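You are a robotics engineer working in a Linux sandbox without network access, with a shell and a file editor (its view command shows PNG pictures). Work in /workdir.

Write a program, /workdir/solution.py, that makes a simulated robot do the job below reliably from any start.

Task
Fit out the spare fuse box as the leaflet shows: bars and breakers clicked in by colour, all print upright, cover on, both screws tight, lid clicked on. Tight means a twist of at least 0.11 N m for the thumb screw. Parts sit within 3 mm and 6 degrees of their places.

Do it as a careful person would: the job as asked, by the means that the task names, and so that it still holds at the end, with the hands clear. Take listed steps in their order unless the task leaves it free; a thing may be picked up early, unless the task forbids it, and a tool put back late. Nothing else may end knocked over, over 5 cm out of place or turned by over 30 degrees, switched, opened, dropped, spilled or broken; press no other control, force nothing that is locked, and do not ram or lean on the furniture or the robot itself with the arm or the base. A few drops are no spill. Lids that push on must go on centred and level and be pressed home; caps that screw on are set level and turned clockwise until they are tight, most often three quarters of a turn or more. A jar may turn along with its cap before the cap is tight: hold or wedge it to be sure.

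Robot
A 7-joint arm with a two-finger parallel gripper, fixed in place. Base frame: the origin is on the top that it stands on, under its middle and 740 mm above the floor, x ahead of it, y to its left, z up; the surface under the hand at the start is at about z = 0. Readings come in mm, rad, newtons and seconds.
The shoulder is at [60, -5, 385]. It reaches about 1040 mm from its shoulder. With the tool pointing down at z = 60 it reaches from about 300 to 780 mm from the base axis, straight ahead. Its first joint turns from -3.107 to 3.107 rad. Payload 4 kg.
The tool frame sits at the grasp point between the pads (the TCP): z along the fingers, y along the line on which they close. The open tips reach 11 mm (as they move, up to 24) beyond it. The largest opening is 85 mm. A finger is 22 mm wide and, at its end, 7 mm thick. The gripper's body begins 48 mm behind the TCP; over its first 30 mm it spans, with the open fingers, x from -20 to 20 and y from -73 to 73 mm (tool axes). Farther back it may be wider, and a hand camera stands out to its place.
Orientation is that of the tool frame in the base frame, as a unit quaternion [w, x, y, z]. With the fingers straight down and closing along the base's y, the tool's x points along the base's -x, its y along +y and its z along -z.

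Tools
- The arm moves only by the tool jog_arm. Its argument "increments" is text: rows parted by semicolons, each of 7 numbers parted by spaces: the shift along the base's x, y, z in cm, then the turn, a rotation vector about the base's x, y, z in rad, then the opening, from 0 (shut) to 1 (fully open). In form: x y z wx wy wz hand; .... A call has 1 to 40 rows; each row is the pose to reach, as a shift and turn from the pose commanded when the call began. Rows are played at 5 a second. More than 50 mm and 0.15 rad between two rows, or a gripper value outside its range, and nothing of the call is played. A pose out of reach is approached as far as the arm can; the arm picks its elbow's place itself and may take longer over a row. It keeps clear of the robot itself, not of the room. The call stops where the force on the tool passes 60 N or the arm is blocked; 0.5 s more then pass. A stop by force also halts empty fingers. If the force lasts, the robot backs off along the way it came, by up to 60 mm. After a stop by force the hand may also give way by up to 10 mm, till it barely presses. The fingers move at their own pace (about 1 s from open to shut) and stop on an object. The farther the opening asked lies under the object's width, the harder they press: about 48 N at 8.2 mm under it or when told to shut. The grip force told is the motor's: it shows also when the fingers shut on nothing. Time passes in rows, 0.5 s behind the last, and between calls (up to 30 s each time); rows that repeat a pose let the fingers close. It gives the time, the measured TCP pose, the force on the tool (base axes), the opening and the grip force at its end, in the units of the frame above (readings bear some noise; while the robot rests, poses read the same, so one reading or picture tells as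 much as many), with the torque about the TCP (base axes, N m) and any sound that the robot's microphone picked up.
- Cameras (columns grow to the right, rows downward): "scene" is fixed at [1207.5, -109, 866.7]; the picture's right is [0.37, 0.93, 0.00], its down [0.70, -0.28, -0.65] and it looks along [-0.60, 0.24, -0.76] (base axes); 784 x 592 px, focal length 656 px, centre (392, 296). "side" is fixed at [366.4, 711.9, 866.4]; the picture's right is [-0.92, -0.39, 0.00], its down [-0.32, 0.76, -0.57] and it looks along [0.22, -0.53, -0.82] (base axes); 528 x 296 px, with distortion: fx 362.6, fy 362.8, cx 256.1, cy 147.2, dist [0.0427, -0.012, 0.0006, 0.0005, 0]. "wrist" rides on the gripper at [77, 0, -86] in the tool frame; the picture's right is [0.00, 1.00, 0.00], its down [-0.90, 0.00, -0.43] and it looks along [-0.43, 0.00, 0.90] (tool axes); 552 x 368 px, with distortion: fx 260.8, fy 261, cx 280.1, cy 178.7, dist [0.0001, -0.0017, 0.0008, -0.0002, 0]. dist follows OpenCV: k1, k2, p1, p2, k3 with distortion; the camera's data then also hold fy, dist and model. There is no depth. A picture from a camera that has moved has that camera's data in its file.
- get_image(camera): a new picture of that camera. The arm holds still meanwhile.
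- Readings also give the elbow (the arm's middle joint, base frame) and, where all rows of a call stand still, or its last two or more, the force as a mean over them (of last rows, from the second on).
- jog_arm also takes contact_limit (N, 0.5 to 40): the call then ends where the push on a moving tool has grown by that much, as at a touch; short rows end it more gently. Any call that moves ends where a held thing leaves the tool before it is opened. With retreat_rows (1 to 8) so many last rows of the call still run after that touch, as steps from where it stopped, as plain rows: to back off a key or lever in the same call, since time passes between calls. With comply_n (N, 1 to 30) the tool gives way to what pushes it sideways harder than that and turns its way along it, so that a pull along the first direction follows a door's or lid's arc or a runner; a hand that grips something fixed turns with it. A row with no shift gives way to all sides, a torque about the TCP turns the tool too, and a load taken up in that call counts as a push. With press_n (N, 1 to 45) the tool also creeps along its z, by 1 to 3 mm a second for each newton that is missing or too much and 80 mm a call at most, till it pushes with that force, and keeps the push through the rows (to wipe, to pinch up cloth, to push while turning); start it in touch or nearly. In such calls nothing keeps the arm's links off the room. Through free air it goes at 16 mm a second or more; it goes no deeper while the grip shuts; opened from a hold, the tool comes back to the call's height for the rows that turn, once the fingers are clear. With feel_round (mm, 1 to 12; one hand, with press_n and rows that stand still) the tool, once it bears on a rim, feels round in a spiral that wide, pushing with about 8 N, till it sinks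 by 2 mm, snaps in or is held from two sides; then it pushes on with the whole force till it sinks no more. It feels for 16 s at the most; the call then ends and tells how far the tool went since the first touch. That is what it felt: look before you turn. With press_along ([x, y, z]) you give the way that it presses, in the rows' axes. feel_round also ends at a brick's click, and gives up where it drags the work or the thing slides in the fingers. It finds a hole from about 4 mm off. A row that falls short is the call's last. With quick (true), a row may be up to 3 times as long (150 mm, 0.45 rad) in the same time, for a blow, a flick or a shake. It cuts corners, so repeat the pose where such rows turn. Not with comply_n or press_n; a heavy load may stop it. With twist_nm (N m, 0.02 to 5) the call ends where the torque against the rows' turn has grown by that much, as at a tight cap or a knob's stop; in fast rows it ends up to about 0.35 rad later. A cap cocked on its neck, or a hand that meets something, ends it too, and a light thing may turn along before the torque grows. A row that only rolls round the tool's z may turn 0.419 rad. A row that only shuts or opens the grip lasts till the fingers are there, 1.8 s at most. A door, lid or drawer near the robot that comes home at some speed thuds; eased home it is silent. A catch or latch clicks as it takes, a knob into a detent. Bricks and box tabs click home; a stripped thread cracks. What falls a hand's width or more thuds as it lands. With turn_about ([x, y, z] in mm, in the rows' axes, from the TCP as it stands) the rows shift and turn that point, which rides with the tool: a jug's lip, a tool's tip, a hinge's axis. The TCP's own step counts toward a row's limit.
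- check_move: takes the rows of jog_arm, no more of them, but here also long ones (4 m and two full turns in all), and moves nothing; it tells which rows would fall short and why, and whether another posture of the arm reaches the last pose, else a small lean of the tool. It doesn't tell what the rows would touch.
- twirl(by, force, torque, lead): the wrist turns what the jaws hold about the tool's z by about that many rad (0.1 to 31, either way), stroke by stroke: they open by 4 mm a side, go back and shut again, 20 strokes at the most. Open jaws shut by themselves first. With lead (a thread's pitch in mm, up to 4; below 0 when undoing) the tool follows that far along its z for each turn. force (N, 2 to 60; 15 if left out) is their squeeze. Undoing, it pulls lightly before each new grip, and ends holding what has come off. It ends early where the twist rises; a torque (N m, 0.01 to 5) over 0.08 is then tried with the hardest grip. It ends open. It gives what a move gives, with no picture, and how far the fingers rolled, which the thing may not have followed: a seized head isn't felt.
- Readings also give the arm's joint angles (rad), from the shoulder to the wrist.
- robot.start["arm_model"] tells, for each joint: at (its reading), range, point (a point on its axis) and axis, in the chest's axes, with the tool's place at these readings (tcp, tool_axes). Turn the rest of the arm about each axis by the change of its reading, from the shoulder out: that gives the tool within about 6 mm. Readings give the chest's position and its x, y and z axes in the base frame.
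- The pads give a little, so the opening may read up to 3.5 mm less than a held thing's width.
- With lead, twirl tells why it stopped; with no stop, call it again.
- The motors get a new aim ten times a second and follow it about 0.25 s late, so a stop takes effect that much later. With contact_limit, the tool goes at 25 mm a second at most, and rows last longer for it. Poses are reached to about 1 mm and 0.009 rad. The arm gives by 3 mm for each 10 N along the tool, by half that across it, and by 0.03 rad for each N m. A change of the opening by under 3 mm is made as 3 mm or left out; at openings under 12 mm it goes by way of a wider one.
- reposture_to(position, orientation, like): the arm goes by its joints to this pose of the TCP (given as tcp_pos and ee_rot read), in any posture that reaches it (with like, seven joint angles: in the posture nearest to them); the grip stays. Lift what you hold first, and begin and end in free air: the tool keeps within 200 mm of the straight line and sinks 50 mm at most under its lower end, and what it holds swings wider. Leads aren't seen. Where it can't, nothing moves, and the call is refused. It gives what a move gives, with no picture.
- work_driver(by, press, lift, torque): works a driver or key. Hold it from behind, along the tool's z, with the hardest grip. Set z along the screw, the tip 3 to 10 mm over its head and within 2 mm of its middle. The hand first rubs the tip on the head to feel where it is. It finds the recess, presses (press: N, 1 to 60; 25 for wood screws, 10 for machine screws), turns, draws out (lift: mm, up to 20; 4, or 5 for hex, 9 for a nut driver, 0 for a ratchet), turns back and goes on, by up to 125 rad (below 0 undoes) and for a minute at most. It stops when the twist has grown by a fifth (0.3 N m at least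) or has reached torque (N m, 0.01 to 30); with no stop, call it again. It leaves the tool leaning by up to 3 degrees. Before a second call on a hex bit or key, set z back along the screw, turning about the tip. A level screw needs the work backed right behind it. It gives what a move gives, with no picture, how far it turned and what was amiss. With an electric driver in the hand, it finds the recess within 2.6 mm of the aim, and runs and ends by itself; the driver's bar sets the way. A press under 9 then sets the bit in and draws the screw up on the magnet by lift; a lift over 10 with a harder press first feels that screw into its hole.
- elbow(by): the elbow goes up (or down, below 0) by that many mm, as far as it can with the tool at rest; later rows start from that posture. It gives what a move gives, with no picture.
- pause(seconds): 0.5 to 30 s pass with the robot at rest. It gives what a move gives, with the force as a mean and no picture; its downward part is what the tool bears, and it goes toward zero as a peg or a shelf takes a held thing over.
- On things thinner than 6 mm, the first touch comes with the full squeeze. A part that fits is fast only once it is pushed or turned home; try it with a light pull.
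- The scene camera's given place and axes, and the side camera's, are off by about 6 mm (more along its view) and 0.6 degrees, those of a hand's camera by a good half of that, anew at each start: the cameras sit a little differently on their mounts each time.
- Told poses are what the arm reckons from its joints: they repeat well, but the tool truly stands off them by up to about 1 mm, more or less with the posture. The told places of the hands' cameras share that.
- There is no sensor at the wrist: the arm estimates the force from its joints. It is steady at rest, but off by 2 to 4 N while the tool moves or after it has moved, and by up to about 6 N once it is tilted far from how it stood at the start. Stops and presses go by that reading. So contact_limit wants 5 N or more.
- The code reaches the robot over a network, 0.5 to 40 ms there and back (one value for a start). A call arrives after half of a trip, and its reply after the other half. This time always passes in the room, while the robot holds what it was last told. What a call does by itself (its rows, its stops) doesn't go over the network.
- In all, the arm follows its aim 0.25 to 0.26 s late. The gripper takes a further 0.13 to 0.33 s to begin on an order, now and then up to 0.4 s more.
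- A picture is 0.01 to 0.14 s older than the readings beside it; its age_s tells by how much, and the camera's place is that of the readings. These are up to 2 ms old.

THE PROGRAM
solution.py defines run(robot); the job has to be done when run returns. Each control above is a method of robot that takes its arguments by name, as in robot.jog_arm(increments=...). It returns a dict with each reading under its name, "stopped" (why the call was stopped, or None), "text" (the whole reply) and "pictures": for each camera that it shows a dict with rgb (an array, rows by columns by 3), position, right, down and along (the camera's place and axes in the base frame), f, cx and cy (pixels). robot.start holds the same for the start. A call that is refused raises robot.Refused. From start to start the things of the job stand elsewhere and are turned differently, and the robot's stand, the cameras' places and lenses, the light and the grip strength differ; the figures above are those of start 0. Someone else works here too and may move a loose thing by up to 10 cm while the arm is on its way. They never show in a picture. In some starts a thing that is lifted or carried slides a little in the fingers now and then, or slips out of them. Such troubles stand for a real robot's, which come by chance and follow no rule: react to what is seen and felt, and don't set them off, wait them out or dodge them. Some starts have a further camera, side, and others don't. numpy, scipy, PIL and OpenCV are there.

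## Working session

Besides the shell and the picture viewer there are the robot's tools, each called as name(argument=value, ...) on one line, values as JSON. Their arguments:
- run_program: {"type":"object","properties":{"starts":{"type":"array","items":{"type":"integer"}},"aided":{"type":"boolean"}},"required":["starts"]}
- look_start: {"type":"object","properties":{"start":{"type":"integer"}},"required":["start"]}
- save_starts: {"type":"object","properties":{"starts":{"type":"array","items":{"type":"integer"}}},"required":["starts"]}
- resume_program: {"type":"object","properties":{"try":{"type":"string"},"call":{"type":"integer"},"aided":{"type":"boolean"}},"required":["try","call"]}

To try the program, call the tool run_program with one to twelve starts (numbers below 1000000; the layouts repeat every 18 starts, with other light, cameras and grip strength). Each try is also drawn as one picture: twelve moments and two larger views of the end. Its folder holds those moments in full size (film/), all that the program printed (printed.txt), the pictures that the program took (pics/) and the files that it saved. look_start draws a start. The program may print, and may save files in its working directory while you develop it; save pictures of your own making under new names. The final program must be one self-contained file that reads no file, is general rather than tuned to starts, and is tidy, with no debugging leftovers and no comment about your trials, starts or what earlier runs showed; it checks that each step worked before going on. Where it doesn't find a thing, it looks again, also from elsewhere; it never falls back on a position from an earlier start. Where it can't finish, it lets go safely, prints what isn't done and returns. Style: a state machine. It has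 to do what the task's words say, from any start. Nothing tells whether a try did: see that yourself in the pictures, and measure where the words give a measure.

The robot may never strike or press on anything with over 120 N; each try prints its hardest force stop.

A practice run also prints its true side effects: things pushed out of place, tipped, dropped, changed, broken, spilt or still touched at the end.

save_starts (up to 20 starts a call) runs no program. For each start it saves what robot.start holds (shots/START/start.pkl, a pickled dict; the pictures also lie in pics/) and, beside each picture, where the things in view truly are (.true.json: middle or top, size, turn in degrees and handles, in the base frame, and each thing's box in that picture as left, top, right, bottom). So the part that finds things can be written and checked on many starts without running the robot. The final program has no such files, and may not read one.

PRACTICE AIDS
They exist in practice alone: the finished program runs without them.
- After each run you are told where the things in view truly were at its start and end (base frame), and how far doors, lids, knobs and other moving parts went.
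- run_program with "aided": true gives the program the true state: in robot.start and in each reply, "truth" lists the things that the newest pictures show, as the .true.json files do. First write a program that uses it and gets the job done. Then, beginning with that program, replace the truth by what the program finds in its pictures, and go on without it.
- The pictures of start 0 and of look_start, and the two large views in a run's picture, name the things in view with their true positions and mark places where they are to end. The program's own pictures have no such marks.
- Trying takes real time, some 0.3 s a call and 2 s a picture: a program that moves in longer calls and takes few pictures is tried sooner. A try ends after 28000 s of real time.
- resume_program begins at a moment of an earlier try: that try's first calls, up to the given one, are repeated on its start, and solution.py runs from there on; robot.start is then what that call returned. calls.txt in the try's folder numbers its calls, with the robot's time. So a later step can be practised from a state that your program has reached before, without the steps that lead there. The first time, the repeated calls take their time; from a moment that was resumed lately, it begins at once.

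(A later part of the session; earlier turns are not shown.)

```bash
cd /workdir; cat dev/lib.py dev/hook.py dev/lg.sh dev/lf.sh dev/groups.py dev/g5.py dev/v.py dev/res.py; ls runs; ls runs/030* | head -30
```

```text
import glob,pickle,sys,time,json
for _f in sorted(glob.glob('/workdir/src/*.py')): exec(compile(open(_f).read(),_f,'exec'))
np.set_printoptions(precision=2,suppress=True,linewidth=170)
def draw(view,items,k=3,crop=None,others=(),rot=True,pad=25):
    im=np.clip(255*(np.clip(view.picture['rgb']/255.,0,1))**0.8,0,255).astype(np.uint8)[:,:,::-1]
    im=cv2.resize(im,None,fx=k,fy=k,interpolation=cv2.INTER_CUBIC); allp=[]
    for shape,T in items:
        o=Outline(shape,T,view,[x for x in others if x[1] is not T],3); m,w=o.misses(T,0.9); allp.append(o.pixels)
        for p,ww in zip(o.pixels,w/o.worth):
            cv2.circle(im,tuple(int(v) for v in np.round(((p+.5)*k-.5)*4)),4,(0,255,0) if ww>.4 else (0,0,255),-1,cv2.LINE_AA,2)
    if crop=='auto':
        p=np.concatenate(allp)
        crop=None if len(p)==0 else [int(max(0,p[:,0].min()-pad)),int(max(0,p[:,1].min()-pad)),int(p[:,0].max()+pad),int(p[:,1].max()+pad)]
    if crop: im=im[int(crop[1]*k):int(crop[3]*k),int(crop[0]*k):int(crop[2]*k)]
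    return np.ascontiguousarray(im[::-1,::-1]) if rot else im
def mont(ims,out,cols=3,maxw=1900):
    h=max(i.shape[0] for i in ims); w=max(i.shape[1] for i in ims)
    ims=[cv2.copyMakeBorder(i,0,h-i.shape[0],0,w-i.shape[1],0) for i in ims]
    while len(ims)%cols: ims.append(ims[0]*0)
    m=np.vstack([np.hstack(ims[i:i+cols]) for i in range(0,len(ims),cols)])
    if m.shape[1]>maxw: m=cv2.resize(m,None,fx=maxw/m.shape[1],fy=maxw/m.shape[1],interpolation=cv2.INTER_AREA)
    cv2.imwrite(out,m)
def show(T): return f"{np.round(T[:3,3],2)} rpy {np.round(Rotation.from_matrix(T[:3,:3]).as_euler('xyz',degrees=True),2)}"
FIXZ=1e-3
def dims(shape,Ts,viewsets,reach=3,others=()):
    """how far each distinct face coordinate should move"""
    keys={};rows=[]
    for i,(T,views) in enumerate(zip(Ts,viewsets)):
        for v in views:
            o=Outline(shape,T,v,others,reach); m,w=o.misses(T,1.2); S=o.slopes(T,apply(T,shape.middle)); loc=S[:,:3]@T[:3,:3]
            for p,mm,ww,s,l in zip(o.points,m,w,S,loc):
                r={('T',i,k):s[k] for k in range(6)}
                rod=[q for q in shape.rods if abs(np.hypot(p[0]-q[0],p[1]-q[1])-q[2])<.02 and q[3]-.02<p[2]<q[4]+.02]
                if rod:
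                    q=rod[-1]; r[('r',round(q[2],1))]=l[:2]@unit(p[:2]-q[:2]); r[('x',abs(round(q[0],1)))]=l[0]*np.sign(q[0])
                    if min(abs(p[2]-q[3]),abs(p[2]-q[4]))<.02: r[('z',round(p[2],1))]=l[2]
                else:
                    for a in range(3):
                        if np.abs(np.r_[shape.low[:,a],shape.high[:,a]]-p[a]).min()<1e-6: r[('xyz'[a],abs(round(p[a],1)))]=l[a]*(np.sign(p[a]) if a<2 else 1)
                for k in r: keys.setdefault(k,len(keys))
                rows.append((r,mm,ww))
    A=np.zeros((len(rows),len(keys))); b=np.array([r[1] for r in rows]); w0=np.array([r[2] for r in rows])
    for j,(r,_,_) in enumerate(rows):
        for k,v in r.items(): A[j,keys[k]]=v
    reg=np.array([[1e-3,1e-3,FIXZ,FIXZ*1e3+1,FIXZ*1e3+1,1][k[2]] if k[0]=='T' else 1. for k in keys]); w=w0
    for it in range(5):
        H=(A.T*w)@A+np.diag(reg); x=np.linalg.solve(H,(A.T*w)@b); w=w0/(1+((b-A@x)/.5)**2)
    sd=np.sqrt(np.diag(np.linalg.inv(H)))
    for a in 'xyzr': print(a,' '.join(f"{k[1]:g}>{k[1]+x[j]:.1f}"+('?' if sd[j]>.45 else '') for k,j in sorted((k,j) for k,j in keys.items() if k[0]==a) if sd[j]<.8))
def wire(im,view,boxes,k,col=(0,255,0)):
    S=grid([-1,1],[-1,1],[-1,1])
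    for c,a,h in zip(*boxes):
        p=(view.project(c+(S*h)@a.T)+.5)*k-.5
        for i in range(8):
            for j in range(i):
                if (S[i]!=S[j]).sum()==1: cv2.line(im,tuple(int(x) for x in p[i]),tuple(int(x) for x in p[j]),col,1,cv2.LINE_AA)
    return im
def big(view,k,gam=0.6): return cv2.resize((255*(view.picture['rgb'][:,:,::-1]/255.)**gam).astype(np.uint8),None,fx=k,fy=k,interpolation=cv2.INTER_CUBIC)
def ld(run,n):
    d=pickle.load(open(f'/workdir/runs/{run}/{n}.pkl','rb')); d['p']=list(d['pictures'].values())[0]; return d
NAMES={'spare fuse box':'box','fuse box cover':'cover','blue neutral bar':'bbar','green earth bar':'gbar','wide main switch module':'main','six amp breaker':'green','ten amp breaker':'red','twenty amp breaker':'blue','twenty-five amp breaker':'yellow','thirty-two amp breaker':'purple','thumb screw':'screw','smoked lid':'lid'}
RUNS=[0,1,3,4,7,9,10,14,16,17]
def load(n,run='006'):
    r=f'{run}_start{n}'; st=pickle.load(open(f'/workdir/runs/{r}/start.pk','rb'))
    D={f.split('/')[-1][:-4]:pickle.load(open(f,'rb')) for f in sorted(glob.glob(f'/workdir/runs/{r}/*.pkl'))}
    g=colour_gain([D[k]['pictures']['wrist'] for k in ('s0','s1','s2','s3')]); V={}
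    for k,d in D.items():
        V[k]=View(d['pictures']['wrist'],g); mask_hand(V[k],d['tool'],d['opening']); V[k].tool=d['tool']
    return st,V
at=lambda x,y,yaw,z=10:shift(x,y,z)@turn(Z,yaw*DEG)
KD=dict(box=BOX,cover=COVER,green=BREAKERS[GREEN],red=BREAKERS[RED],blue=BREAKERS[BLUE],yellow=BREAKERS[YELLOW],purple=BREAKERS[PURPLE],bbar=BARS[BLUE],gbar=BARS[GREEN],main=MAIN,holder=HOLDER,screw=SCREW,screw2=SCREW,lid=LID)
SH={k:v.shape for k,v in KD.items()}
def variants(t,shape):
    c=shift(*t['centre'])@turn(Z,t['yaw']*DEG); m=shift(*-shape.middle); a=t['tilt']*DEG
    if t['tilt']<3: return [c@m]
    if 'main' in t['name'] or 'breaker' in t['name']:
        return [c@turn(Z,k*np.pi/2)@turn(Y,s*a)@m for k in range(4) for s in (1,-1)]
    return [c@turn(X,s*a)@m for s in (1,-1)]
def named(truth):
    r={}
    for t in truth:
        if t['name'] in NAMES:
            k=NAMES[t['name']]; r[k+'2' if k in r else k]=t
    return r
def near_views(V,shape,T,n=4):
    p=apply(T,shape.corners); vs=[v for v in V.values() if v.sees(p).mean()>.6]
    return sorted(vs,key=lambda v:np.linalg.norm(v.eye-T[:3,3]))[:n]
Eye.refuted=[]
def rundir(r): return sorted(glob.glob(f'/workdir/runs/{r}*'))[0]
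def bench_of(s):
    b=Bench(); b.board,b.leaflet=s['board'],s['leaflet']
    for t,p,f in zip(b.things,s['poses'],s['fitted']): t.pose,t.fitted=p,f
    return b
def vload(r,n):
    s=pickle.load(open(f'{rundir(r)}/v{n:03d}.pk','rb')); p=dict(s['picture']); p['rgb']=cv2.imdecode(p['rgb'],1)
    v=View(p,s['gain'],s['mount']); v.s=s; v.tool=s['tool']; v.bench=bench_of(s); v.part=None if s['part'] is None else v.bench.things[s['part']]; mask_hand(v,s['tool'],s['opening'],None if s['held'] is None else apply(s['held'],v.part.shape.corners))
    return v
def raw(v,k=2,crop=None,gam=0.7):
    im=big(v,k,gam)
    if crop: im=im[int(crop[1]*k):int(crop[3]*k),int(crop[0]*k):int(crop[2]*k)]
    return np.ascontiguousarray(im[::-1,::-1])
def sload(r,c):
    d=rundir(r); s=pickle.load(open(sorted(glob.glob(f'{d}/s{c:04d}_*.pk'),key=__import__('os').path.getmtime)[-1],'rb')); b=bench_of(s); K=Kinematics(pickle.load(open(f'{d}/start.pk','rb')))
    return s,b,Planner(b,K),K,None if s['part'] is None else b.things[s['part']]
def follow(K,q,frames):
    Q=[]
    for target in frames:
        for _ in range(3):
            tool,points,axes=K.forward(q)
            e=np.r_[(target[:3,3]-tool[:3,3])/300,rotation_vector(target[:3,:3]@tool[:3,:3].T)]
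            J=np.r_[np.cross(axes,tool[:3,3]-points).T/300,axes.T]; q=q+J.T@np.linalg.solve(J@J.T+1e-3*np.eye(6),e)
        Q.append(q)
    return np.array(Q)


# ---- development hooks ----
import pickle, time, traceback
np.set_printoptions(precision=2, suppress=True, linewidth=200)
LOG = open('log.txt', 'w')
DEV = dict(calls=0, pics=0, job=None, t0=time.time())
def log(*a): print(*a, file=LOG, flush=True)
def show(T): return 'None' if T is None else f"{np.round(T[:3,3],1)} rpy {np.round(Rotation.from_matrix(T[:3,:3]).as_euler('xyz',degrees=True),1)}"
KNOWN = {'mean force', "joints allow a turn about the tool's z of", 'stopped', 'text', 'clock', 'tcp_pos', 'ee_rot', 'force', 'torque', 'gripper_width', 'grasp_force', 'joint angles', 'elbow', 'chest position', 'chest axes', 'truth', 'pictures'}
_call = Arm.call
def call(self, name, **k):
    r = _call(self, name, **k); DEV['calls'] += 1
    o = ' '.join(f'{a[:5]}={b}' for a, b in k.items() if a not in ('increments', 'like', 'position', 'orientation', 'press_along'))
    extra = [l for l in r['text'].split('\n') if l.split(':')[0] not in KNOWN]
    log(f"   #{DEV['calls']} t={r['clock']:.0f} {name[:5]}x{k.get('increments','').count(';')+1} {o or ''} -> {np.array(r['tcp_pos'])} F{np.array(r['force'])} w{r['gripper_width']}", (r['stopped'] or '')[:int(60 if name == 'jog_arm' else 400)], [e for e in extra if e != r['stopped']] or '')
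    return r
Arm.call = call
_picture = Eye.picture
def picture(self, camera):
    DEV['calls'] += 1
    r = self.arm.robot.get_image(camera=camera); DEV['truth'] = r.get('truth')
    return r['pictures'][camera]
Eye.picture = picture
def snapshot(job):
    b = job.bench
    return dict(board=b.board, leaflet=b.leaflet, poses=[t.pose for t in b.things], fitted=[t.fitted for t in b.things], gain=job.eye.gain, mount=job.eye.mount, told=job.eye.told,
                held=job.held, gripped=job.gripped, part=None if job.part is None else b.things.index(job.part), plan=None if job.plan is None else tuple(job.plan), asked=job.arm.asked, calls=DEV['calls'], joints=job.arm.joints, tool=job.arm.tool, opening=job.arm.opening, reading={k: v for k, v in job.arm.reading.items() if k not in ('pictures', 'text')}, extra={k: v for k, v in vars(job).items() if k in ('picks', 'turned', 'tight')}, setbacks=[t.setbacks for t in b.things])
_look = Eye.look
def look(self, *a):
    v = _look(self, *a); DEV['pics'] += 1
    p = dict(v.picture); p['rgb'] = cv2.imencode('.png', p['rgb'])[1]
    pickle.dump(dict(picture=p, truth=DEV.get('truth'), **snapshot(DEV['job'])), open(f"v{DEV['pics']:03d}.pk", 'wb')); log(f"   #{DEV['calls']} picture v{DEV['pics']:03d}")
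    return v
Eye.look = look
def traced(cls, name, fmt):
    f = getattr(cls, name)
    def g(self, *a, **k):
        t = time.process_time(); before = getattr(a[0], 'pose', None) if a else None
        r = f(self, *a, **k); log('  ', name, fmt(self, a, r, before), f'({time.process_time()-t:.1f}s)'); return r
    setattr(cls, name, g)
def moved_by(a, b): return '' if a is None or b is None else 'moved %s %.1fdeg' % (b[:3, 3] - a[:3, 3], gap(a, b)[1] / DEG)
traced(Eye, 'refit', lambda s, a, r, b: f'{a[0].name} x{len(a[1])} {r.score:.2f} n{r.count:.0f} {moved_by(b, r.pose)}')
traced(Eye, 'track', lambda s, a, r, b: f'{a[0].name} {r} {moved_by(b, a[0].pose)} {true_err(a[0], a[0].pose, s.arm.tool)}')
traced(Eye, 'find', lambda s, a, r, b: f'{a[0].name} {r} {show(a[0].pose)} {moved_by(b, a[0].pose)}')
NAMES = {'fuse box': 'spare', 'cover': 'fuse box cover', 'blue bar': 'blue neu', 'green bar': 'green ear', 'main switch': 'wide', 'green breaker': 'six', 'red breaker': 'ten', 'blue breaker': 'twenty amp', 'yellow breaker': 'twenty-five', 'purple breaker': 'thirty', 'left screw': 'thumb', 'right screw': 'thumb', 'lid': 'smoked'}
def true_err(thing, frame, tool):
    t = DEV.get('truth'); t = t.get('things') if isinstance(t, dict) else t
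    m = apply(frame, thing.shape.middle)
    c = [x for x in t or [] if x['name'].startswith(NAMES[thing.name]) and 'centre' in x]
    if not c: return ''
    c = min(c, key=lambda x: np.linalg.norm(x['centre'] - m))
    return f"TRUE {np.round(apply(inverse(tool), c['centre']), 1)} err {np.round((m - c['centre']) @ tool[:3, :3], 1)} tilt {c.get('tilt')}/{np.arccos(min(1, frame[2, 2])) / DEG:.0f} "
traced(Eye, 'glance', lambda s, a, r, b: r)
import warnings, resource; warnings.simplefilter('ignore')
traced(Eye, 'in_hand', lambda s, a, r, b: f'{true_err(a[0], r[0].pose, s.arm.tool)}{"SLID " * r[1]}{r[0].score:.2f} n{r[0].count:.0f} intool {moved_by(inverse(s.arm.tool) @ b, inverse(s.arm.tool) @ r[0].pose)} inbox {show(inverse(s.bench.box.pose) @ r[0].pose) if s.bench.box.pose is not None else None}')
traced(Planner, 'plan', lambda s, a, r, b: 'None' if r is None else f'final={r.final} w={r.width} tool {show(r.tool)} lean {np.arccos(-(b @ r.tool)[2, 2]) / DEG:.0f}>{np.arccos(min(1, -(r.goal @ r.tool)[2, 2])) / DEG:.0f} goal {show(r.goal)}')
STATES = 'find_board find_leaflet survey choose locate reach shove approach grasp set_down bring find_box seat press poke reseat check note tighten recover give_up release finish'.split()
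def as_state(name):
    f = getattr(Job, name)
    def g(self):
        log(f"== {name} {self.part.name if self.part else ''} #{DEV['calls']} t={self.arm.reading['clock']:.0f} real={time.time()-DEV['t0']:.0f}" + (f" cpu={time.process_time():.0f} mem={resource.getrusage(0).ru_maxrss >> 10}" if name in ('note', 'finish') else ''))
        pickle.dump(snapshot(self), open(f"s{DEV['calls']:04d}_{name}.pk", 'wb'))
        return f(self)
    g.__name__ = name; setattr(Job, name, g)
for _n in STATES: as_state(_n)
def restore(job, s):
    b = job.bench; b.board, b.leaflet = s['board'], s['leaflet']
    for t, p, f in zip(b.things, s['poses'], s['fitted']): t.pose, t.fitted = p, f
    job.eye.gain, job.eye.mount, job.eye.told = s['gain'], s['mount'], s['told']; job.held = s['held']; job.gripped = s.get('gripped', s['held']); job.arm.asked = s['asked']
    b.box.fitted = job.eye.calibrated = b.box.pose is not None; b.box.fitted = True; vars(job).update(s.get('extra', {}))
    job.part = None if s['part'] is None else b.things[s['part']]; job.plan = s['plan'] and Plan(*(tuple(s['plan']) + (0,) * 3)[:len(Plan._fields)]); DEV['calls'] = s['calls']
RESUME = None
class Proxy:
    def __init__(self, robot, start): self._r, self.start = robot, start
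    def __getattr__(self, n): return getattr(self._r, n)
def run(robot):
    if RESUME:
        start, snap, pic, calls = pickle.loads(RESUME)
        now = robot.start
        robot = Proxy(robot, dict(start, pictures={'wrist': dict(pic, rgb=np.zeros((20, 20, 3), np.uint8))}))
    job = DEV['job'] = Job(robot)
    if RESUME:
        restore(job, snap); job.arm.reading = now if 'tcp_pos' in now else snap['reading']; DEV['calls'] = calls
    pickle.dump({k: v for k, v in robot.start.items() if k != 'pictures'}, open('start.pk', 'wb'))
    try: main(job)
    except Exception: log(traceback.format_exc()); print(traceback.format_exc()[-400:])
def main(job): job.run(job.find_board)
_after = Job.after
def after(self, trouble, state):
    log('!! TROUBLE', self.part.name, trouble, '' if isinstance(trouble, Trouble) else 'EXC ' + traceback.format_exc()); return _after(self, trouble, state)
Job.after = after
_fl = find_leaflet
def find_leaflet(*a):
    r = _fl(*a); log('   leaflet', round(r.score, 2), show(r.pose)); return r
#!/bin/sh
# lg.sh run [from-pattern] : brief log
cat /workdir/runs/$1*/log.txt | sed -n "/${2:-.}/,\$p" | grep -v "picture v\|jog_ax[0-9]*  -> [^F]*F[^w]*w[0-9.]* *$\|== choose" | sed 's/  */ /g; s/\[ /[/g; s/ \]/]/g; s/([0-9].[0-9]s)//' | cut -c1-${3:-200}
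#!/bin/sh
# lf.sh run [from] [width]: full log
cat /workdir/runs/$1*/log.txt | sed -n "/${2:-.}/,\$p" | grep -v "refit" | sed 's/  */ /g; s/\[ /[/g; s/ \]/]/g; s/([0-9].[0-9]s)//' | cut -c1-${3:-220}
exec(open('/workdir/dev/k1.py').read().split("if __name__")[0])
import re
TN={'fuse box':'spare','cover':'fuse box cover','blue bar':'blue neu','green bar':'green ear','main switch':'wide','green breaker':'six','red breaker':'ten','blue breaker':'twenty amp','yellow breaker':'twenty-five','purple breaker':'thirty','left screw':'thumb','right screw':'thumb','lid':'smoked'}
def states(r):
    """[(state, part, [view numbers])]"""
    out=[]
    for l in open(rundir(r)+'/log.txt'):
        if l.startswith('=='): out.append((l.split()[1],' '.join(l.split('#')[0].split()[2:]),[]))
        if 'picture v' in l: out[-1][2].append(int(l.split()[-1][1:]))
    return out
def tr(r,n,name,near):
    c=[x for x in truth(r,n) if x['name'].startswith(TN[name])]
    return min(c,key=lambda x:np.linalg.norm(x['centre']-near)) if c else None
def picks(r):
    s=states(r)
    return [(a[1],a[2][-2:],c[2]) for a,b,c,d in zip(s,s[1:],s[2:],s[3:]) if (a[0],c[0],d[0])==('locate','approach','grasp')]
exec(open('/workdir/dev/groups.py').read())
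# in-hand hypotheses against the truth -> /tmp/ih_*.pk
import types
for r in sys.argv[1:]:
    out=[]
    for st,name,ks in states(r):
        if name not in TN or st not in('grasp','bring','set_down'): continue
        for k in ks:
            v=vload(r,k); p=v.part
            if v.s['held'] is None: continue
            p.pose=v.tool@v.s['gripped']; x=tr(r,k,name,p.middle)
            if not x or 'centre' not in x: continue
            e=Eye.__new__(Eye); e.bench=v.bench; e.arm=types.SimpleNamespace(tool=v.tool); R=v.tool[:3,:3]
            res,slid=e.in_hand(p,v); o=v.bench.others(p); f=lambda q:np.r_[(apply(q.pose,p.shape.middle)-x['centre'])@R,q.score]
            across=R[:,1]; down=unit(R[:,2]-Z+across*across[2]); axes=np.array([np.cross(across,down),across,down]).T
            sag=max((rated_fit(p.shape,shift(*down*d)@p.pose,[v],o,[.4,.5,4]+[.012]*3,(4,2,2),axes) for d in (0,5)),key=lambda q:q.score)
            st0=rated_fit(p.shape,p.pose,[v],o,[.5]*3+[.012]*3,(3,2),axes)
            out.append((r,k,name,(p.middle-x['centre'])@R,f(res),slid,f(st0),f(sag),(apply(sag.pose,p.shape.middle)-p.middle)@down))
    pickle.dump(out,open(f'/tmp/ih_{r}.pk','wb'))
exec(open('/workdir/dev/lib.py').read())
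# v.py run mode k cols n n n ; mode r = raw, d = drawn part+box ; crop via env C
import os
r,mode,k,cols=sys.argv[1],sys.argv[2],float(sys.argv[3]),int(sys.argv[4]); crop=eval(os.environ.get('C','None')); ims=[]
for n in map(int,sys.argv[5:]):
    v=vload(r,n); b=v.bench
    im=raw(v,k,crop) if mode=='r' else draw(v,[(t.shape,t.pose) for t in b.things if t.pose is not None and (mode=='a' or t in (v.part,b.box))],k,crop,b.others())
    cv2.putText(im,str(n),(5,18),0,0.6,(0,255,255),2); ims.append(im)
mont(ims,'/workdir/v/o.png',cols)
# res.py run snapshot_call resume_call [exp.py | state]
import sys,glob,pickle,subprocess,os
d=sorted(glob.glob(f'/workdir/runs/{sys.argv[1]}*'))[0]; c=int(sys.argv[2])
f=sorted(glob.glob(f'{d}/s{c:04d}_*.pk'),key=os.path.getmtime)[-1]; state=f.split('/')[-1][6:-3]
pic=dict(pickle.load(open(sorted(glob.glob(f'{d}/v*.pk'))[0],'rb'))['picture'],rgb=None)
blob=pickle.dumps((pickle.load(open(f'{d}/start.pk','rb')),pickle.load(open(f,'rb')),pic,int(sys.argv[3])))
a=sys.argv[4] if len(sys.argv)>4 else state
code=open(a).read() if a.endswith('.py') else f'def main(job): job.run(job.{a})\n'
open('/workdir/dev/_r.py','w').write(f'RESUME = {blob!r}\n'+code)
subprocess.run(['/workdir/dev/build.sh','dev/hook.py','dev/_r.py']); print(d.split('/')[-1],state)
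002_start4
003_start5
004_start5
005_start5
006_start0
006_start1
006_start10
006_start14
006_start16
006_start17
006_start3
006_start4
006_start7
006_start9
007_start1
008_start1
009_start1
010_start1
011_start1
012_start1
013_start1
014_start1
015_start1
016_start1
017_start1
018_start1
019_start1
020_start1
021_start1
022_start1
023_start1
024_start1
025_start3
025_start4
025_start9
026_start0
026_start10
026_start14
026_start3
026_start4
026_start6
027_start11
027_start12
027_start13
027_start15
027_start16
027_start5
027_start7
027_start8
028_start18
028_start19
028_start21
028_start22
028_start24
028_start26
028_start29
028_start35
029_start40
029_start41
029_start42
029_start43
029_start45
029_start46
029_start48
029_start50
030_start45
calls.txt
film
film.png
log.txt
pics
printed.txt
s0363_reseat.pk
s0507_shove.pk
s0514_locate.pk
s0518_reach.pk
s0520_approach.pk
s0525_grasp.pk
s0528_bring.pk
s0534_seat.pk
s0537_press.pk
s0539_check.pk
s0544_choose.pk
s0544_locate.pk
s0544_note.pk
s0550_reach.pk
s0551_approach.pk
s0556_grasp.pk
s0559_set_down.pk
s0565_locate.pk
s0571_reach.pk
s0572_approach.pk
s0577_grasp.pk
s0580_bring.pk
s0585_seat.pk
s0588_press.pk
```

```bash
cd /workdir; dev/lf.sh 030 "== shove" 190 | awk '/== (shove|locate|reach|approach|grasp|bring|seat|press|poke|check|set_down|recover) (lid|right screw)/{p=1} p' | grep -v "picture v\|jog_ax[0-9]* -> " | head -150
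```

```text
== locate right screw #598 t=1001 real=1369
 #603 t=1011 elbowx1 by=22.884460032292395 -> [432.8 94.5 96.1] F[-1.6 -0.1 0.4] w29.2 
 find right screw False [419.5 90.2 19.7] rpy [-90. 87.3 -45.6] moved [0. 0. 0.] 0.0deg 
!! TROUBLE right screw it is not where it was 
== recover right screw #605 t=1013 real=1383
== survey right screw #606 t=1017 real=1386
 #611 t=1024 elbowx1 by=28.379193210224685 -> [535.1 66.5 261.3] F[0.8 -1.8 -0.2] w29.2 
 find cover True [617.1 22.6 32.] rpy [0. 0. 135.1] moved [0.33 -0.02 0.] 0.1deg 
 find screw holder True [393.9 139.5 9.9] rpy [5.7 0.2 135.5] moved [-0.04 -1.01 -0.28] 5.7deg 
 find right screw False None 
 find lid True [825.5 -279.5 9.9] rpy [-1.5 0.6 106.2] moved [0.57 -0.26 -0.01] 1.6deg 
== choose right screw #615 t=1027 real=1403
== locate right screw #615 t=1027 real=1403
 find right screw True [376.8 -5.7 39.9] rpy [-137.6 -18.4 60.1] 
 #622 t=1047 elbowx1 by=19.205535977776094 -> [368.1 32. 100.7] F[0.1 -0.8 0.5] w29.2 
 find right screw False [376.8 -5.7 39.9] rpy [-137.6 -18.4 60.1] moved [0. 0. 0.] 0.0deg 
!! TROUBLE right screw it is not where it was 
== recover right screw #626 t=1055 real=1427
== survey right screw #627 t=1059 real=1429
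 #632 t=1066 elbowx1 by=22.87279309203541 -> [551.5 82. 261.3] F[-1.7 -1.2 -0.5] w29.2 
 find cover True [617. 22.4 32.] rpy [0. 0. 135.1] moved [-0.11 -0.18 0.] 0.0deg 
 find screw holder True [394.8 140.5 10.] rpy [0. -0. 135.4] moved [0.91 0.99 0.1] 5.7deg 
 find right screw True [508.3 111.5 19.3] rpy [90.1 85.5 -132.3] 
 find lid True [825.1 -279.8 10.1] rpy [-0. 0. 106.] moved [-0.38 -0.27 0.17] 1.6deg 
== choose right screw #636 t=1069 real=1446
== locate right screw #636 t=1069 real=1446
 #641 t=1085 elbowx1 by=48.34227973514089 -> [473.6 157.9 81.4] F[-2.6 1.5 1.1] w29.2 
 find right screw True [477.2 110.8 19.7] rpy [-90. 71.6 -45.8] moved [-31.05 -0.67 0.38] 95.5deg 
 glance False 
== reach right screw #644 t=1094 real=1468
 plan final=False w=29.0 tool [-19.5 2. 14.5] rpy [-90. 0. -90.] lean 18>0 goal [501. 173.7 19.5] rpy [48.5 90. 138.7] 
== approach right screw #646 t=1111 real=1488
 track right screw True moved [-0.25 0.24 0.14] 0.4deg TRUE [0.1 -0.7 109.9] err [1. 0.3 0.2] tilt 90/90 
 #648 t=1114 jog_ax5 conta=7.0 -> [485.5 122.6 73.9] F[0.2 -0.1 4.1] w39.1 
 track right screw True moved [0.09 -0.08 -0.12] 0.1deg TRUE [1.5 -0.6 53.9] err [1.1 0.3 0.3] tilt 90/90 
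 #650 t=1117 jog_ax4 conta=7.0 -> [487. 122.6 39.3] F[1. -2.9 2.5] w39.1 
 track right screw True moved [-0.26 0.35 0.27] 0.9deg TRUE [0.5 0.4 19.3] err [0.9 0.3 0.] tilt 90/90 
== grasp right screw #651 t=1117 real=1496
 in_hand TRUE [0.7 -0.1 19.4] err [0.6 0.4 -0.] tilt 90/90 0.61 n105 intool moved [-0.09 0.36 0.03] 0.1deg inbox [162.3 36. 70.] rpy [88. 89.9 -3.6] 
== set_down right screw #654 t=1121 real=1502
 in_hand TRUE [-0. -0.8 18.9] err [0.9 1.4 0.2] tilt 90/90 0.56 n105 intool moved [-0.54 0.6 -0.26] 0.2deg inbox [189.3 -24.3 79.8] rpy [-57.2 89.7 -102.3] 
 glance False 
 #657 t=1126 jog_ax6 conta=7.0 -> [500.3 189.1 46.1] F[0.2 0.8 1.4] w29.2 
 #658 t=1128 jog_ax20 conta=5 -> [500.8 189. 39.4] F[-1.5 0. 1.7] w29.2 stopped in row 7: the force on the tool changed by as much a 
== locate right screw #660 t=1131 real=1517
 find right screw True [501.6 173.9 19.3] rpy [0.5 90. 90.9] moved [0.68 0.28 -0.15] 0.2deg 
 glance False 
== reach right screw #666 t=1137 real=1525
 plan final=True w=19.2 tool [-17.9 0. 34.1] rpy [180. 60. 180.] lean 30>60 goal [542.6 96.4 62.3] rpy [0. 0. -44.9] 
== approach right screw #667 t=1147 real=1537
 track right screw True moved [0.06 -0.3 0.27] 0.0deg TRUE [-7. 0.2 113.2] err [0.6 -0.6 0.8] tilt 90/90 
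 #669 t=1150 jog_ax5 conta=7.0 -> [501.1 219.1 69.8] F[-0.5 3.9 3.9] w29.6 
 track right screw True moved [0.19 -0.27 0.24] 0.3deg TRUE [1.2 0.5 58.2] err [0.9 -0.7 0.7] tilt 90/90 
 #671 t=1153 jog_ax4 conta=7.0 -> [501.9 207.7 37.7] F[0.8 3.5 1.7] w29.6 
 track right screw True moved [-0.34 -0.22 0.11] 0.9deg TRUE [7.4 1. 24.6] err [1.2 -0.6 0.7] tilt 90/90 
== grasp right screw #672 t=1153 real=1544
 in_hand TRUE [7.1 -0.1 25.2] err [1.4 -0.7 0.4] tilt 90/90 0.61 n124 intool moved [-0.13 -0.71 0.39] 0.5deg inbox [187.3 -26.3 70.3] rpy [58.6 89.4 13.9] 
== bring right screw #675 t=1156 real=1549
 #676 t=1158 elbowx1 by=17.879222514199228 -> [501.9 207.7 98.2] F[0.7 1.1 1.9] w19.7 
 in_hand TRUE [7.3 -0.3 25.] err [0.7 -0. -0.1] tilt 1/1 0.50 n123 intool moved [-0.57 -0.33 -0.53] 0.3deg inbox [105.7 -0.7 92.9] rpy [0.1 0.8 179.7] 
 track cover True moved [1.1 -0.94 0.] 0.1deg TRUE [6.4 -0.1 145.6] err [-1. -0.3 1.6] tilt 0/0 
 #680 t=1168 jog_ax3 conta=7.0 -> [531.2 107.9 111.4] F[-3.1 -1.2 2.8] w19.7 
 in_hand TRUE [6.9 -0.1 24.9] err [0.8 -0.3 -0.2] tilt 0/0 0.51 n123 intool moved [-0.92 -0.41 -0.63] 0.1deg inbox [105. 0.7 67.9] rpy [-0. 0.2 -179.9] 
 track cover True moved [-0.09 0.06 0.] 0.1deg TRUE [-13.7 0.5 131.3] err [-0.9 -0.3 1.5] tilt 0/0 
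== seat right screw #681 t=1168 real=1566
 #683 t=1172 jog_ax11 conta=7.0 -> [531.8 108.8 105.3] F[-1. -0.8 3.9] w19.7 stopped in row 6: the force on the tool changed by as much a 
 #684 t=1178 jog_ax5 press=8 feel_=4 -> [529.3 111.5 94.9] F[0. 1.7 3.3] w19.7 stopped in row 5: it sank and bears again, or is held from t ['the tool went since the first touch: [-2.6, 2.6,
 in_hand TRUE [6.8 0.2 25.4] err [0.9 -0.6 -0.5] tilt 0/2 0.48 n105 intool moved [-0.97 -0.38 -0.49] 0.1deg inbox [107.6 -0.6 52.] rpy [-0.1 -1.9 179.8] 
== press right screw #685 t=1178 real=1585
== check right screw #688 t=1182 real=1589
 #691 t=1186 elbowx1 by=31.515220464956087 -> [553. 84.4 152.2] F[0.1 -0.5 0.1] w29.6 
 find right screw True [542.7 97.2 62.1] rpy [-0. -0. -119.] moved [-0.85 1.65 -0.18] 74.1deg 
== note right screw #695 t=1191 real=1600 cpu=83 mem=373
== choose right screw #695 t=1191 real=1600
== choose left screw #695 t=1191 real=1600
== choose right screw #695 t=1191 real=1600
== locate lid #695 t=1191 real=1600
 find lid True [824.3 -278.7 9.9] rpy [0. -0. 106.1] moved [-0.83 1.15 -0.21] 0.1deg 
 glance False 
== reach lid #699 t=1201 real=1608
 plan None 
== shove lid #699 t=1201 real=1610
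 track lid True moved [0.18 -0.28 -0.01] 0.1deg TRUE [-72.8 -33.2 72.5] err [0.3 0.8 0.6] tilt 0/0 
 #702 t=1214 jog_ax8 conta=7.0 -> [878.8 -309.7 43.8] F[-0.1 2.3 1.7] w0.0 
 #703 t=1217 jog_ax19 conta=7.0 -> [842.4 -289.8 42.7] F[-0.8 -0.9 2.] w0.0 stopped in row 16: the force on the tool changed by as much 
== locate lid #705 t=1220 real=1633
 find lid True [803.8 -274.5 9.9] rpy [0. 0. 101.] moved [8.35 -11.57 0.04] 4.9deg 
 glance False 
== reach lid #709 t=1226 real=1640
 plan None 
== shove lid #709 t=1226 real=1641
 track lid True moved [0. 0. 0.] 0.0deg TRUE [-100.9 -25.1 59.8] err [1.5 -0.5 1.1] tilt 0/0 
 #712 t=1237 jog_ax7 conta=7.0 -> [861.6 -336.6 42.5] F[-0.8 0.5 1.8] w0.0 
 #713 t=1240 jog_ax19 conta=7.0 -> [841.6 -316.6 42.1] F[-1.3 0.6 0.7] w0.0 stopped in row 12: the force on the tool changed by as much 
== locate lid #715 t=1243 real=1662
 find lid True [799. -272.6 10.] rpy [-0. -0. 99.3] moved [11. -14.11 0.05] 1.8deg 
 glance False 
== reach lid #719 t=1249 real=1671
 plan None 
== shove lid #719 t=1249 real=1671
 track lid True moved [0. 0. 0.] 0.0deg TRUE [-90.9 10. 67.2] err [1.6 -0.7 1.2] tilt 0/0 
 #722 t=1261 jog_ax8 conta=7.0 -> [847.5 -291.2 41.7] F[0.3 0.3 2.5] w0.0 
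 #723 t=1265 jog_ax18 conta=7.0 -> [804.8 -265.3 43.] F[1.4 -0.3 4.] w0.0 
== locate lid #725 t=1268 real=1696
 #726 t=1271 elbowx1 by=46.803424421754585 -> [802. -222. 119.9] F[-2.5 0. 1.] w0.0 
 find lid True [768.5 -267.4 10.1] rpy [-0. -0. 94.7] moved [4.32 -14.94 0.16] 4.5deg 
 glance False 
== reach lid #730 t=1277 real=1707
 plan final=True w=60.0 tool [4.9 0. 23.3] rpy [180. 22.5 0.] lean 22>22 goal [618. 21.5 78.5] rpy [0. 0. -44.9] 
 #731 t=1280 elbowx1 by=24.70161072148437 -> [754.6 -208.3 150.4] F[0.1 0.8 0.8] w0.0 
== approach lid #732 t=1281 real=1710
 track lid True moved [-0.01 -0.03 -0.1] 0.0deg TRUE [8.7 0.6 103.5] err [-0.4 0.5 0.2] tilt 0/0 
 #734 t=1284 jog_ax5 conta=7.0 -> [767.4 -252.1 66.9] F[0.5 2.1 2.2] w70.7 
 track lid True moved [-0.11 -0.21 -0.07] 0.1deg TRUE [4.3 -0.7 49.] err [-0.6 0.3 0.3] tilt 0/0 
 #736 t=1286 jog_ax4 conta=7.0 -> [767.6 -262.8 33.3] F[-0.5 2.2 0.9] w70.7 
 track lid True moved [-0.03 -0.1 0.14] 0.0deg TRUE [1.2 0. 13.9] err [-0.7 0.3 0.2] tilt 0/0 
== grasp lid #737 t=1286 real=1717
 in_hand TRUE [1.3 -0.6 14.6] err [-1.1 0.6 -0.1] tilt 0/0 0.36 n118 intool moved [-0.37 -0.05 0.4] 0.4deg inbox [-310.9 99. 59.5] rpy [0.4 0. -40.1] 
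== bring lid #740 t=1290 real=1724
 in_hand TRUE [5.1 -0.5 23.8] err [3.2 1. 5.5] tilt 1/7 SLID 0.43 n118 intool moved [8.83 0.62 14.66] 6.6deg inbox [-3.1 1. 96.8] rpy [-1.4 -6.6 -179.4] 
 track cover True moved [0. 0. 0.] 0.0deg TRUE [26.7 -1.9 85.2] err [2.3 1.1 -0.9] tilt 0/0 
 #743 t=1297 jog_ax2 conta=7.0 -> [622.8 16.2 138.4] F[-1.7 0.2 0.1] w59.8 
 in_hand TRUE [4.9 -0.3 24.1] err [3. 0.8 5.2] tilt 7/0 0.44 n118 intool moved [-0.34 -0.02 -0.01] 0.2deg inbox [0.2 0.3 89.] rpy [0.1 -0.1 -179.7] 
 track cover True moved [0. 0. 0.] 0.0deg TRUE [30.9 -0.1 74.9] err [2.2 1. -1.2] tilt 0/0 
== seat lid #744 t=1297 real=1735
 #746 t=1301 jog_ax12 conta=7.0 -> [623.9 16.3 117.5] F[-0.4 -1. 5.6] w59.8 
 in_hand TRUE [5.3 0.5 23.9] err [5.6 1.5 7.1] tilt 5/4 SLID 0.46 n116 intool moved [3.23 1.57 1.4] 4.1deg inbox [-3.2 1.1 65.] rpy [-0.4 -4.2 -178.6] 
== press lid #747 t=1301 real=1742
== poke lid #763 t=1321 real=1787
 #765 t=1326 jog_ax3 conta=7.0 -> [617.9 21.2 130.1] F[-0.6 -1.6 1.5] w0.0 
 #766 t=1328 jog_ax7 conta=7.0 -> [618.2 21.4 125.5] F[-2.2 -2.2 1.] w0.0 stopped in row 7: the force on the tool changed by as much a 
!! TROUBLE lid it did not click 
== locate lid #781 t=1346 real=1835
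 find lid False [619.9 18.4 62.2] rpy [0.1 -4.3 -43.1] moved [0. 0. 0.] 0.0deg 
!! TROUBLE lid it is not where it was 
== recover lid #785 t=1350 real=1841
== survey lid #786 t=1352 real=1843
 #791 t=1358 elbowx1 by=15.216721318523355 -> [647.3 -77. 258.] F[-0.4 -1.3 -0.7] w0.0 
 find cover True [617.3 23.1 32.] rpy [0. 0. 134.9] moved [-0.7 1.59 0.] 0.3deg 
 find screw holder True [394.4 140.4 10.1] rpy [0. 0. 135.8] moved [-0.38 -0.05 0.14] 0.4deg 
 find lid False None 
== choose lid #795 t=1362 real=1859
== locate lid #795 t=1362 real=1859
 find lid False None 
 find lid False None 
 find lid False None 
 find lid False None 
 find lid False None 
 find lid False None 
 find lid False None 
```

```bash
cd /workdir; cat src/50_arm.py src/40_hand.py
```

```text
# ----------------------------------------------------------------------------
# The arm
# ----------------------------------------------------------------------------

DOWN = np.diag([-1.0, 1.0, -1.0])


def tool_rotation(heading, lean=0.0):
    """Fingers down, the camera looking towards heading; a lean swings the fingertips that way."""
    return rotation(Z * heading) @ rotation(-Y * lean) @ DOWN


class Kinematics:
    def __init__(self, start):
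        model, chest = start['arm_model'], np.array(start['chest position'])
        self.at, self.limits = np.array(model['at']), np.array(model['range'])
        self.points, self.axes = np.array(model['point']) + chest, unit(np.array(model['axis']))
        self.tool = pose(np.array(model['tool_axes']).T, np.array(model['tcp']) + chest)
        _, points, _ = self.forward(np.zeros(7))
        self.shoulder = np.r_[points[0, :2], points[1, 2]]
        self.upper, self.lower = points[3, 2] - points[1, 2], points[5, 2] - points[3, 2]
        self.hand = np.dot(self.tool[:3, 3] - self.points[5], self.tool[:3, 2])

    def forward(self, joints):
        """The tool's pose, and a point on each joint's axis with that axis."""
        rot, pos, points, axes = np.eye(3), np.zeros(3), [], []
        for point, axis, angle in zip(self.points, self.axes, joints - self.at):
            points.append(rot @ point + pos)
            axes.append(rot @ axis)
            rot = rot @ rotation(axis * angle)
            pos = points[-1] - rot @ point
        return pose(rot, pos) @ self.tool, np.array(points), np.array(axes)

    def postures(self, frames):
        """Rough joint angles with the elbow straight up, and how far each pose is within reach (mm)."""
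        frames = np.asarray(frames).reshape(-1, 4, 4)
        way = frames[:, :3, 2]
        wrist = frames[:, :3, 3] - self.hand * way - self.shoulder
        distance = np.linalg.norm(wrist, axis=1)
        azimuth = np.arctan2(wrist[:, 1], wrist[:, 0])
        bend = np.arccos(np.clip((distance ** 2 - self.upper ** 2 - self.lower ** 2) / (2 * self.upper * self.lower), -1, 1))
        pitch = np.arccos(wrist[:, 2] / distance) - np.arctan2(self.lower * np.sin(bend), self.upper + self.lower * np.cos(bend))
        forearm = Rotation.from_euler('ZY', np.c_[azimuth, pitch + bend]).as_matrix()
        local = forearm.transpose(0, 2, 1) @ frames[:, :3, :3]
        joints = np.c_[azimuth, pitch, 0 * pitch, bend, -np.arctan2(local[:, 1, 2], local[:, 0, 2]),
                       np.arccos(np.clip(local[:, 2, 2], -1, 1)), np.arctan2(local[:, 2, 1], local[:, 2, 0])]
        return joints, self.upper + self.lower - distance

    def forearms(self, frames):
        """The forearm's pose for each of the tool's, with the elbow straight up."""
        joints = self.postures(frames)[0]
        rot = Rotation.from_euler('ZY', np.c_[joints[:, 0], joints[:, 1] + joints[:, 3]]).as_matrix()
        return poses(rot, frames[:, :3, 3] - self.hand * frames[:, :3, 2])

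    def ease(self, frames):
        """Above 0 where the arm takes a pose without straining a joint; 1 for a comfortable one."""
        joints, spare = self.postures(frames)
        radius = self.upper * np.sin(joints[:, 1]) + self.lower * np.sin(joints[:, 1] + joints[:, 3])
        return np.min([(spare - 4) / 40, (radius - 210) / 120, (2.48 - joints[:, 3]) / 0.3,
                       (2.4 - np.abs(joints[:, 4])) / 0.7, (1.98 - joints[:, 5]) / 0.2, (joints[:, 5] - 0.15) / 0.3,
                       (2.8 - np.abs(joints[:, 6])) / 0.5, np.ones(len(joints))], 0)

    def hub(self, frame, point):
        """A roomy pose high up towards a point, in which the last joint stands as it does for a given pose."""
        roll = np.clip(self.postures(frame)[0][0, 6], -2.3, 2.3)
        return self.forward(np.array([np.arctan2(point[1], point[0]), 0.45, 0, 1.25, 0, np.pi - 1.7, roll]))[0]

    def follow(self, joints, frames):
        """The joint angles at each pose, by the least motion from one to the next."""
        postures = []
        for target in frames:
            for _ in range(3):
                tool, points, axes = self.forward(joints)
                error = np.r_[(target[:3, 3] - tool[:3, 3]) / 300, rotation_vector(target[:3, :3] @ tool[:3, :3].T)]
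                jacobian = np.r_[np.cross(axes, tool[:3, 3] - points).T / 300, axes.T]
                joints = joints + jacobian.T @ np.linalg.solve(jacobian @ jacobian.T + 1e-3 * np.eye(6), error)
            postures.append(joints)
        return np.array(postures)

    def strain(self, joints, frames, obstacles):
        """How near its limits a path leads the arm, and how twisted it leaves it; infinite if it can't follow."""
        postures = self.follow(joints, frames)
        tools, points, _ = map(np.array, zip(*map(self.forward, postures)))
        forearms = [pose(swing(Z, wrist - elbow), wrist) for elbow, wrist in points[:, [3, 5]]]
        spare = np.minimum(postures - self.limits[:, 0], self.limits[:, 1] - postures).min()
        if spare < 0.04 or np.abs(tools - frames).max() > 3 or clearance(FOREARM, forearms, obstacles).min() < 12:
            return np.inf
        return max(0, 1 - spare / 0.2) + max(0, abs(postures[-1, 2]) - 0.4) + max(0, abs(postures[-1, 4]) - 1.8)

    def sweep(self, joints, start, end):
        """The poses on the way from start to end when all joints turn evenly."""
        last = self.follow(self.postures(end)[0][0], [end])[0]
        stops = [self.forward(joints + share * (last - joints))[0] for share in span(0, 1, 0.11 / (np.abs(last - joints).sum() / 1.3 + 0.11))[1:-1]]
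        return [frame for a, b in zip([start] + stops, stops + [end]) for frame in line(a, b)]


def refined(frames):
    """A path with poses put in between, for checking clearances."""
    return frames[:1] + [frame for a, b in zip(frames, frames[1:]) for frame in line(a, b, 16, 0.07)]


def line(start, end, step=45.0, angle_step=0.13, extra_roll=0.0):
    """Poses after start up to end: the tool's z swings the short way while it rolls about that z."""
    tilt = rotation_vector(swing(start[:3, 2], end[:3, 2]))
    roll = yaw_of((rotation(tilt) @ start[:3, :3]).T @ end[:3, :3]) + extra_roll
    count = max(1, int(np.ceil(max(gap(start, end)[0] / step, np.hypot(np.linalg.norm(tilt), roll) / angle_step))))
    return [pose(rotation(tilt * t) @ start[:3, :3] @ rotation(Z * roll * t), start[:3, 3] + t * (end[:3, 3] - start[:3, 3]))
            for t in np.arange(1, count + 1) / count]


class Arm:
    """Sends poses as rows and keeps the newest readings."""

    def __init__(self, robot):
        self.robot = robot
        self.reading = robot.start
        self.kinematics = Kinematics(robot.start)
        self.asked = min(FULL_OPEN, robot.start['gripper_width'])
        self.clicked = False    # set when a catch is heard to take
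        self.popped = False     # set when one is heard to let go

    @property
    def tool(self):
        w, x, y, z = self.reading['ee_rot']
        return pose(Rotation.from_quat([x, y, z, w]).as_matrix(), self.reading['tcp_pos'])

    @property
    def joints(self):
        return np.array(self.reading['joint angles'])

    @property
    def opening(self):
        return min(FULL_OPEN, self.reading['gripper_width'])

    @property
    def force(self):
        return np.array(self.reading.get('mean force', self.reading['force']))

    def holds(self, width):
        return self.asked < width and -4.5 < self.opening - width < 2.5

    def call(self, name, **arguments):
        self.reading = getattr(self.robot, name)(**arguments)
        heard = ' '.join(line for line in self.reading['text'].splitlines() if line.startswith('heard'))
        self.clicked |= 'snap' in heard or 'click' in heard
        self.popped |= 'pop' in heard
        return self.reading

    def rows(self, frames, start):
        values = [np.r_[(frame[:3, 3] - start[:3, 3]) / 10, rotation_vector(frame[:3, :3] @ start[:3, :3].T),
                        np.clip(self.asked / FULL_OPEN, 0, 1)] for frame in frames]
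        return '; '.join(' '.join(f'{v:.4f}' for v in row) for row in values)

    def play(self, frames, **options):
        """Runs through poses in as few calls as may be. False if a call was stopped."""
        frames, start = list(frames), self.tool
        while frames:
            count = 1
            while count < min(40, len(frames)) and gap(start, frames[count])[1] < 2.9:
                count += 1
            if self.call('jog_arm', increments=self.rows(frames[:count], start), **options)['stopped']:
                return False
            start, frames = frames[count - 1], frames[count:]
            if frames and (gap(start, self.tool)[0] > 10 or gap(start, self.tool)[1] > 0.1):
                return False
        return True

    def move(self, target, step=45.0, rest=1, **options):
        return self.play(line(self.tool, target, step) + [target] * rest, **options)

    def nudge(self, offset):
        """Shifts the commanded pose, from which the tool stands off while it bears on something."""
        return self.move(shift(*offset) @ self.tool, 8, rest=2)

    def set_fingers(self, opening):
        self.asked = opening
        self.play([self.tool])

    def lift_elbow(self):
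        """Takes back the sag that the elbow gathers over many moves."""
        kinematics = self.kinematics
        top = kinematics.shoulder[2] + kinematics.upper * np.cos(kinematics.postures(self.tool)[0][0, 1])
        if top - self.reading['elbow'][2] > 15:
            self.call('elbow', by=float(top - self.reading['elbow'][2]))

    def repose(self, target):
        """Goes to a pose in free air by the joints, into the posture with the elbow up."""
        x, y, z, w = Rotation.from_matrix(target[:3, :3]).as_quat()
        self.call('reposture_to', position=target[:3, 3].tolist(), orientation=[w, x, y, z],
                  like=self.kinematics.postures(target)[0][0].tolist())


# ----------------------------------------------------------------------------
# The hand's bulk, and clearances between sets of boxes
# ----------------------------------------------------------------------------

FULL_OPEN = 85.0
PAD_HALF = 11.0
PAD_LENGTH = 37.5
Boxes = namedtuple('Boxes', 'centre axes half')


def boxes_of(hulls, frame=np.eye(4)):
    hulls = np.asarray(hulls, float).reshape(-1, 2, 3)
    return Boxes(apply(frame, hulls.mean(1)), np.tile(frame[:3, :3], (len(hulls), 1, 1)),
                 np.abs(hulls[:, 1] - hulls[:, 0]) / 2)


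def joined(sets):
    return Boxes(*(np.concatenate(field) for field in zip(*sets)))


def moved(boxes, frame):
    return Boxes(apply(frame, boxes.centre), frame[:3, :3] @ boxes.axes, boxes.half)


def clearance(boxes, frames, obstacles, limit=30.0):
    """For each pose of a set of boxes, the least gap to the obstacles (below 0: overlap), up to a limit."""
    frames = np.asarray(frames).reshape(-1, 4, 4)
    result = np.full(len(frames), limit, float)
    size = np.linalg.norm(boxes.half, axis=1)
    for first in range(0, len(frames), 200):
        rot, pos = frames[first:first + 200, :3, :3], frames[first:first + 200, :3, 3]
        centre = (rot @ boxes.centre.T).transpose(0, 2, 1) + pos[:, None]
        offset = ((centre.reshape(-1, 3) @ obstacles.axes.transpose(1, 0, 2).reshape(3, -1)).reshape(*centre.shape[:2], -1, 3)
                  - np.einsum('ki,kij->kj', obstacles.centre, obstacles.axes))
        rough = (np.maximum(np.abs(offset) - obstacles.half, 0) ** 2).sum(-1)
        n, i, k = np.nonzero(rough < ((size + limit) ** 2)[:, None])
        t, a, b = offset[n, i, k], obstacles.half[k], boxes.half[i]
        mix = obstacles.axes[k].transpose(0, 2, 1) @ rot[n] @ boxes.axes[i]
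        wide = np.abs(mix)
        apart = np.maximum((np.abs(t) - a - (wide * b[:, None]).sum(2)).max(1),
                           (np.abs((mix * t[..., None]).sum(1)) - b - (wide * a[..., None]).sum(1)).max(1))
        close = apart < limit
        n, t, a, b, mix, wide, apart = (v[close] for v in (n, t, a, b, mix, wide, apart))
        for p, q in itertools.product(range(3), repeat=2):
            length = np.sqrt(np.maximum(1 - mix[:, p, q] ** 2, 0))
            between = (np.abs(t[:, p - 1] * mix[:, p - 2, q] - t[:, p - 2] * mix[:, p - 1, q])
                       - a[:, p - 2] * wide[:, p - 1, q] - a[:, p - 1] * wide[:, p - 2, q]
                       - b[:, q - 2] * wide[:, p, q - 1] - b[:, q - 1] * wide[:, p, q - 2])
            apart = np.where(length > 0.05, np.maximum(apart, between / np.maximum(length, 0.05)), apart)
        np.minimum.at(result, first + n, apart)
    return result


def tip_reach(opening):
    """How far the fingertips reach beyond the TCP; they swing forward as they close."""
    return np.sqrt(57.5 ** 2 - (opening / 2 - 5.7) ** 2) - 33.3


def pad_boxes(opening):
    tip = tip_reach(opening)
    return boxes_of([[(-PAD_HALF, s * opening / 2, tip - PAD_LENGTH), (PAD_HALF, s * (opening / 2 + 7.5), tip)]
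                     for s in (-1, 1)])


def link_boxes(opening):
    """The linkage between the palm and the pads."""
    tip, side = tip_reach(opening), opening / 2
    inner, outer = np.array([side + 7.5, tip - 44.5]), np.array([side + 25.5, tip - 51.0])
    crank = np.array([30.6, -83.5])
    distance = np.linalg.norm(outer - crank)
    angle = (np.arctan2(*(outer - crank)[::-1])
             - np.arccos((distance ** 2 + 31.7 ** 2 - 47.6 ** 2) / (2 * distance * 31.7)))
    knuckle = crank + 31.7 * np.array([np.cos(angle), np.sin(angle)])
    links = [((13.2, -77.5), inner, 19.5, 6.0), (outer, (side + 7.5, tip - 35.0), 13.5, 6.0),
             (knuckle, outer, 13.5, 6.5), (crank, knuckle, 13.5, 8.0),
             ((side + 11.0, tip - 38.0), (side + 6.0, tip - 13.0), 10.0, 4.0)]
    sets = []
    for s, (a, b, half_width, half_depth) in itertools.product((-1, 1), links):
        a, b = np.array([0, s * a[0], a[1]]), np.array([0, s * b[0], b[1]])
        way = unit(b - a)
        sets.append(Boxes([(a + b) / 2], [np.array([X, np.cross(way, X), way]).T],
                          [[half_width, half_depth, np.linalg.norm(b - a) / 2 + 0.7 * half_depth]]))
    return joined(sets)


PALM = boxes_of([[(-22, -40, -90), (22, 40, -63)]])
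BODY = boxes_of([[(-32, -38, -110), (32, 38, -82)],
                 [(-46, -34, -330), (46, 34, -105)], [(-34, -46, -330), (34, 46, -105)],
                 [(62, -14, -116), (100, 14, -80)],
                 [(30, -47, -150), (82, 47, -112)],
                 [(-58, -17, -135), (-40, 17, -90)]])
SIGHT = boxes_of([[(-3, -12, -120), (3, 12, -18)]], shift(z=10) @ turn(Y, -39 * DEG))       # from the camera to the pads
FOREARM = boxes_of([[(-42, -42, -330), (42, 42, 35)]])      # about the wrist, with z away from the elbow


def body_boxes(opening):
    """All of the hand but its pads."""
    return joined([link_boxes(opening), PALM, BODY])


@lru_cache(maxsize=None)
def hand_boxes(opening):
    return joined([pad_boxes(opening), body_boxes(opening)])


def corners_of(boxes):
    return boxes.centre[:, None] + (grid([-1, 1], [-1, 1], [-1, 1]) * boxes.half[:, None]) @ boxes.axes.transpose(0, 2, 1)


def silhouette(view, solids, margin):
    """1 at the pixels that convex solids, given by their corners, cover or come near."""
    covered = np.zeros(view.clear.shape, np.uint8)
    for pixels in view.project(solids):
        cv2.fillConvexPoly(covered, cv2.convexHull(np.round(pixels).astype(np.int32)), 1)
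    return cv2.dilate(covered, np.ones((2 * margin + 1,) * 2, np.uint8))


def mask_hand(view, tool, opening, held=None):
    """Marks the pixels of a wrist view that the hand covers. held: the corners of a thing between the pads."""
    fingers = silhouette(view, apply(tool, corners_of(joined([pad_boxes(opening), link_boxes(opening)]))), 2)
    if held is not None:
        between = np.clip(held, [-80, -opening / 2, -40], [60, opening / 2, 100])
        fingers *= 1 - silhouette(view, apply(tool, between[None]), 5)
    view.clear *= (1 - fingers) * (1 - silhouette(view, apply(tool, corners_of(PALM)), 2))
```

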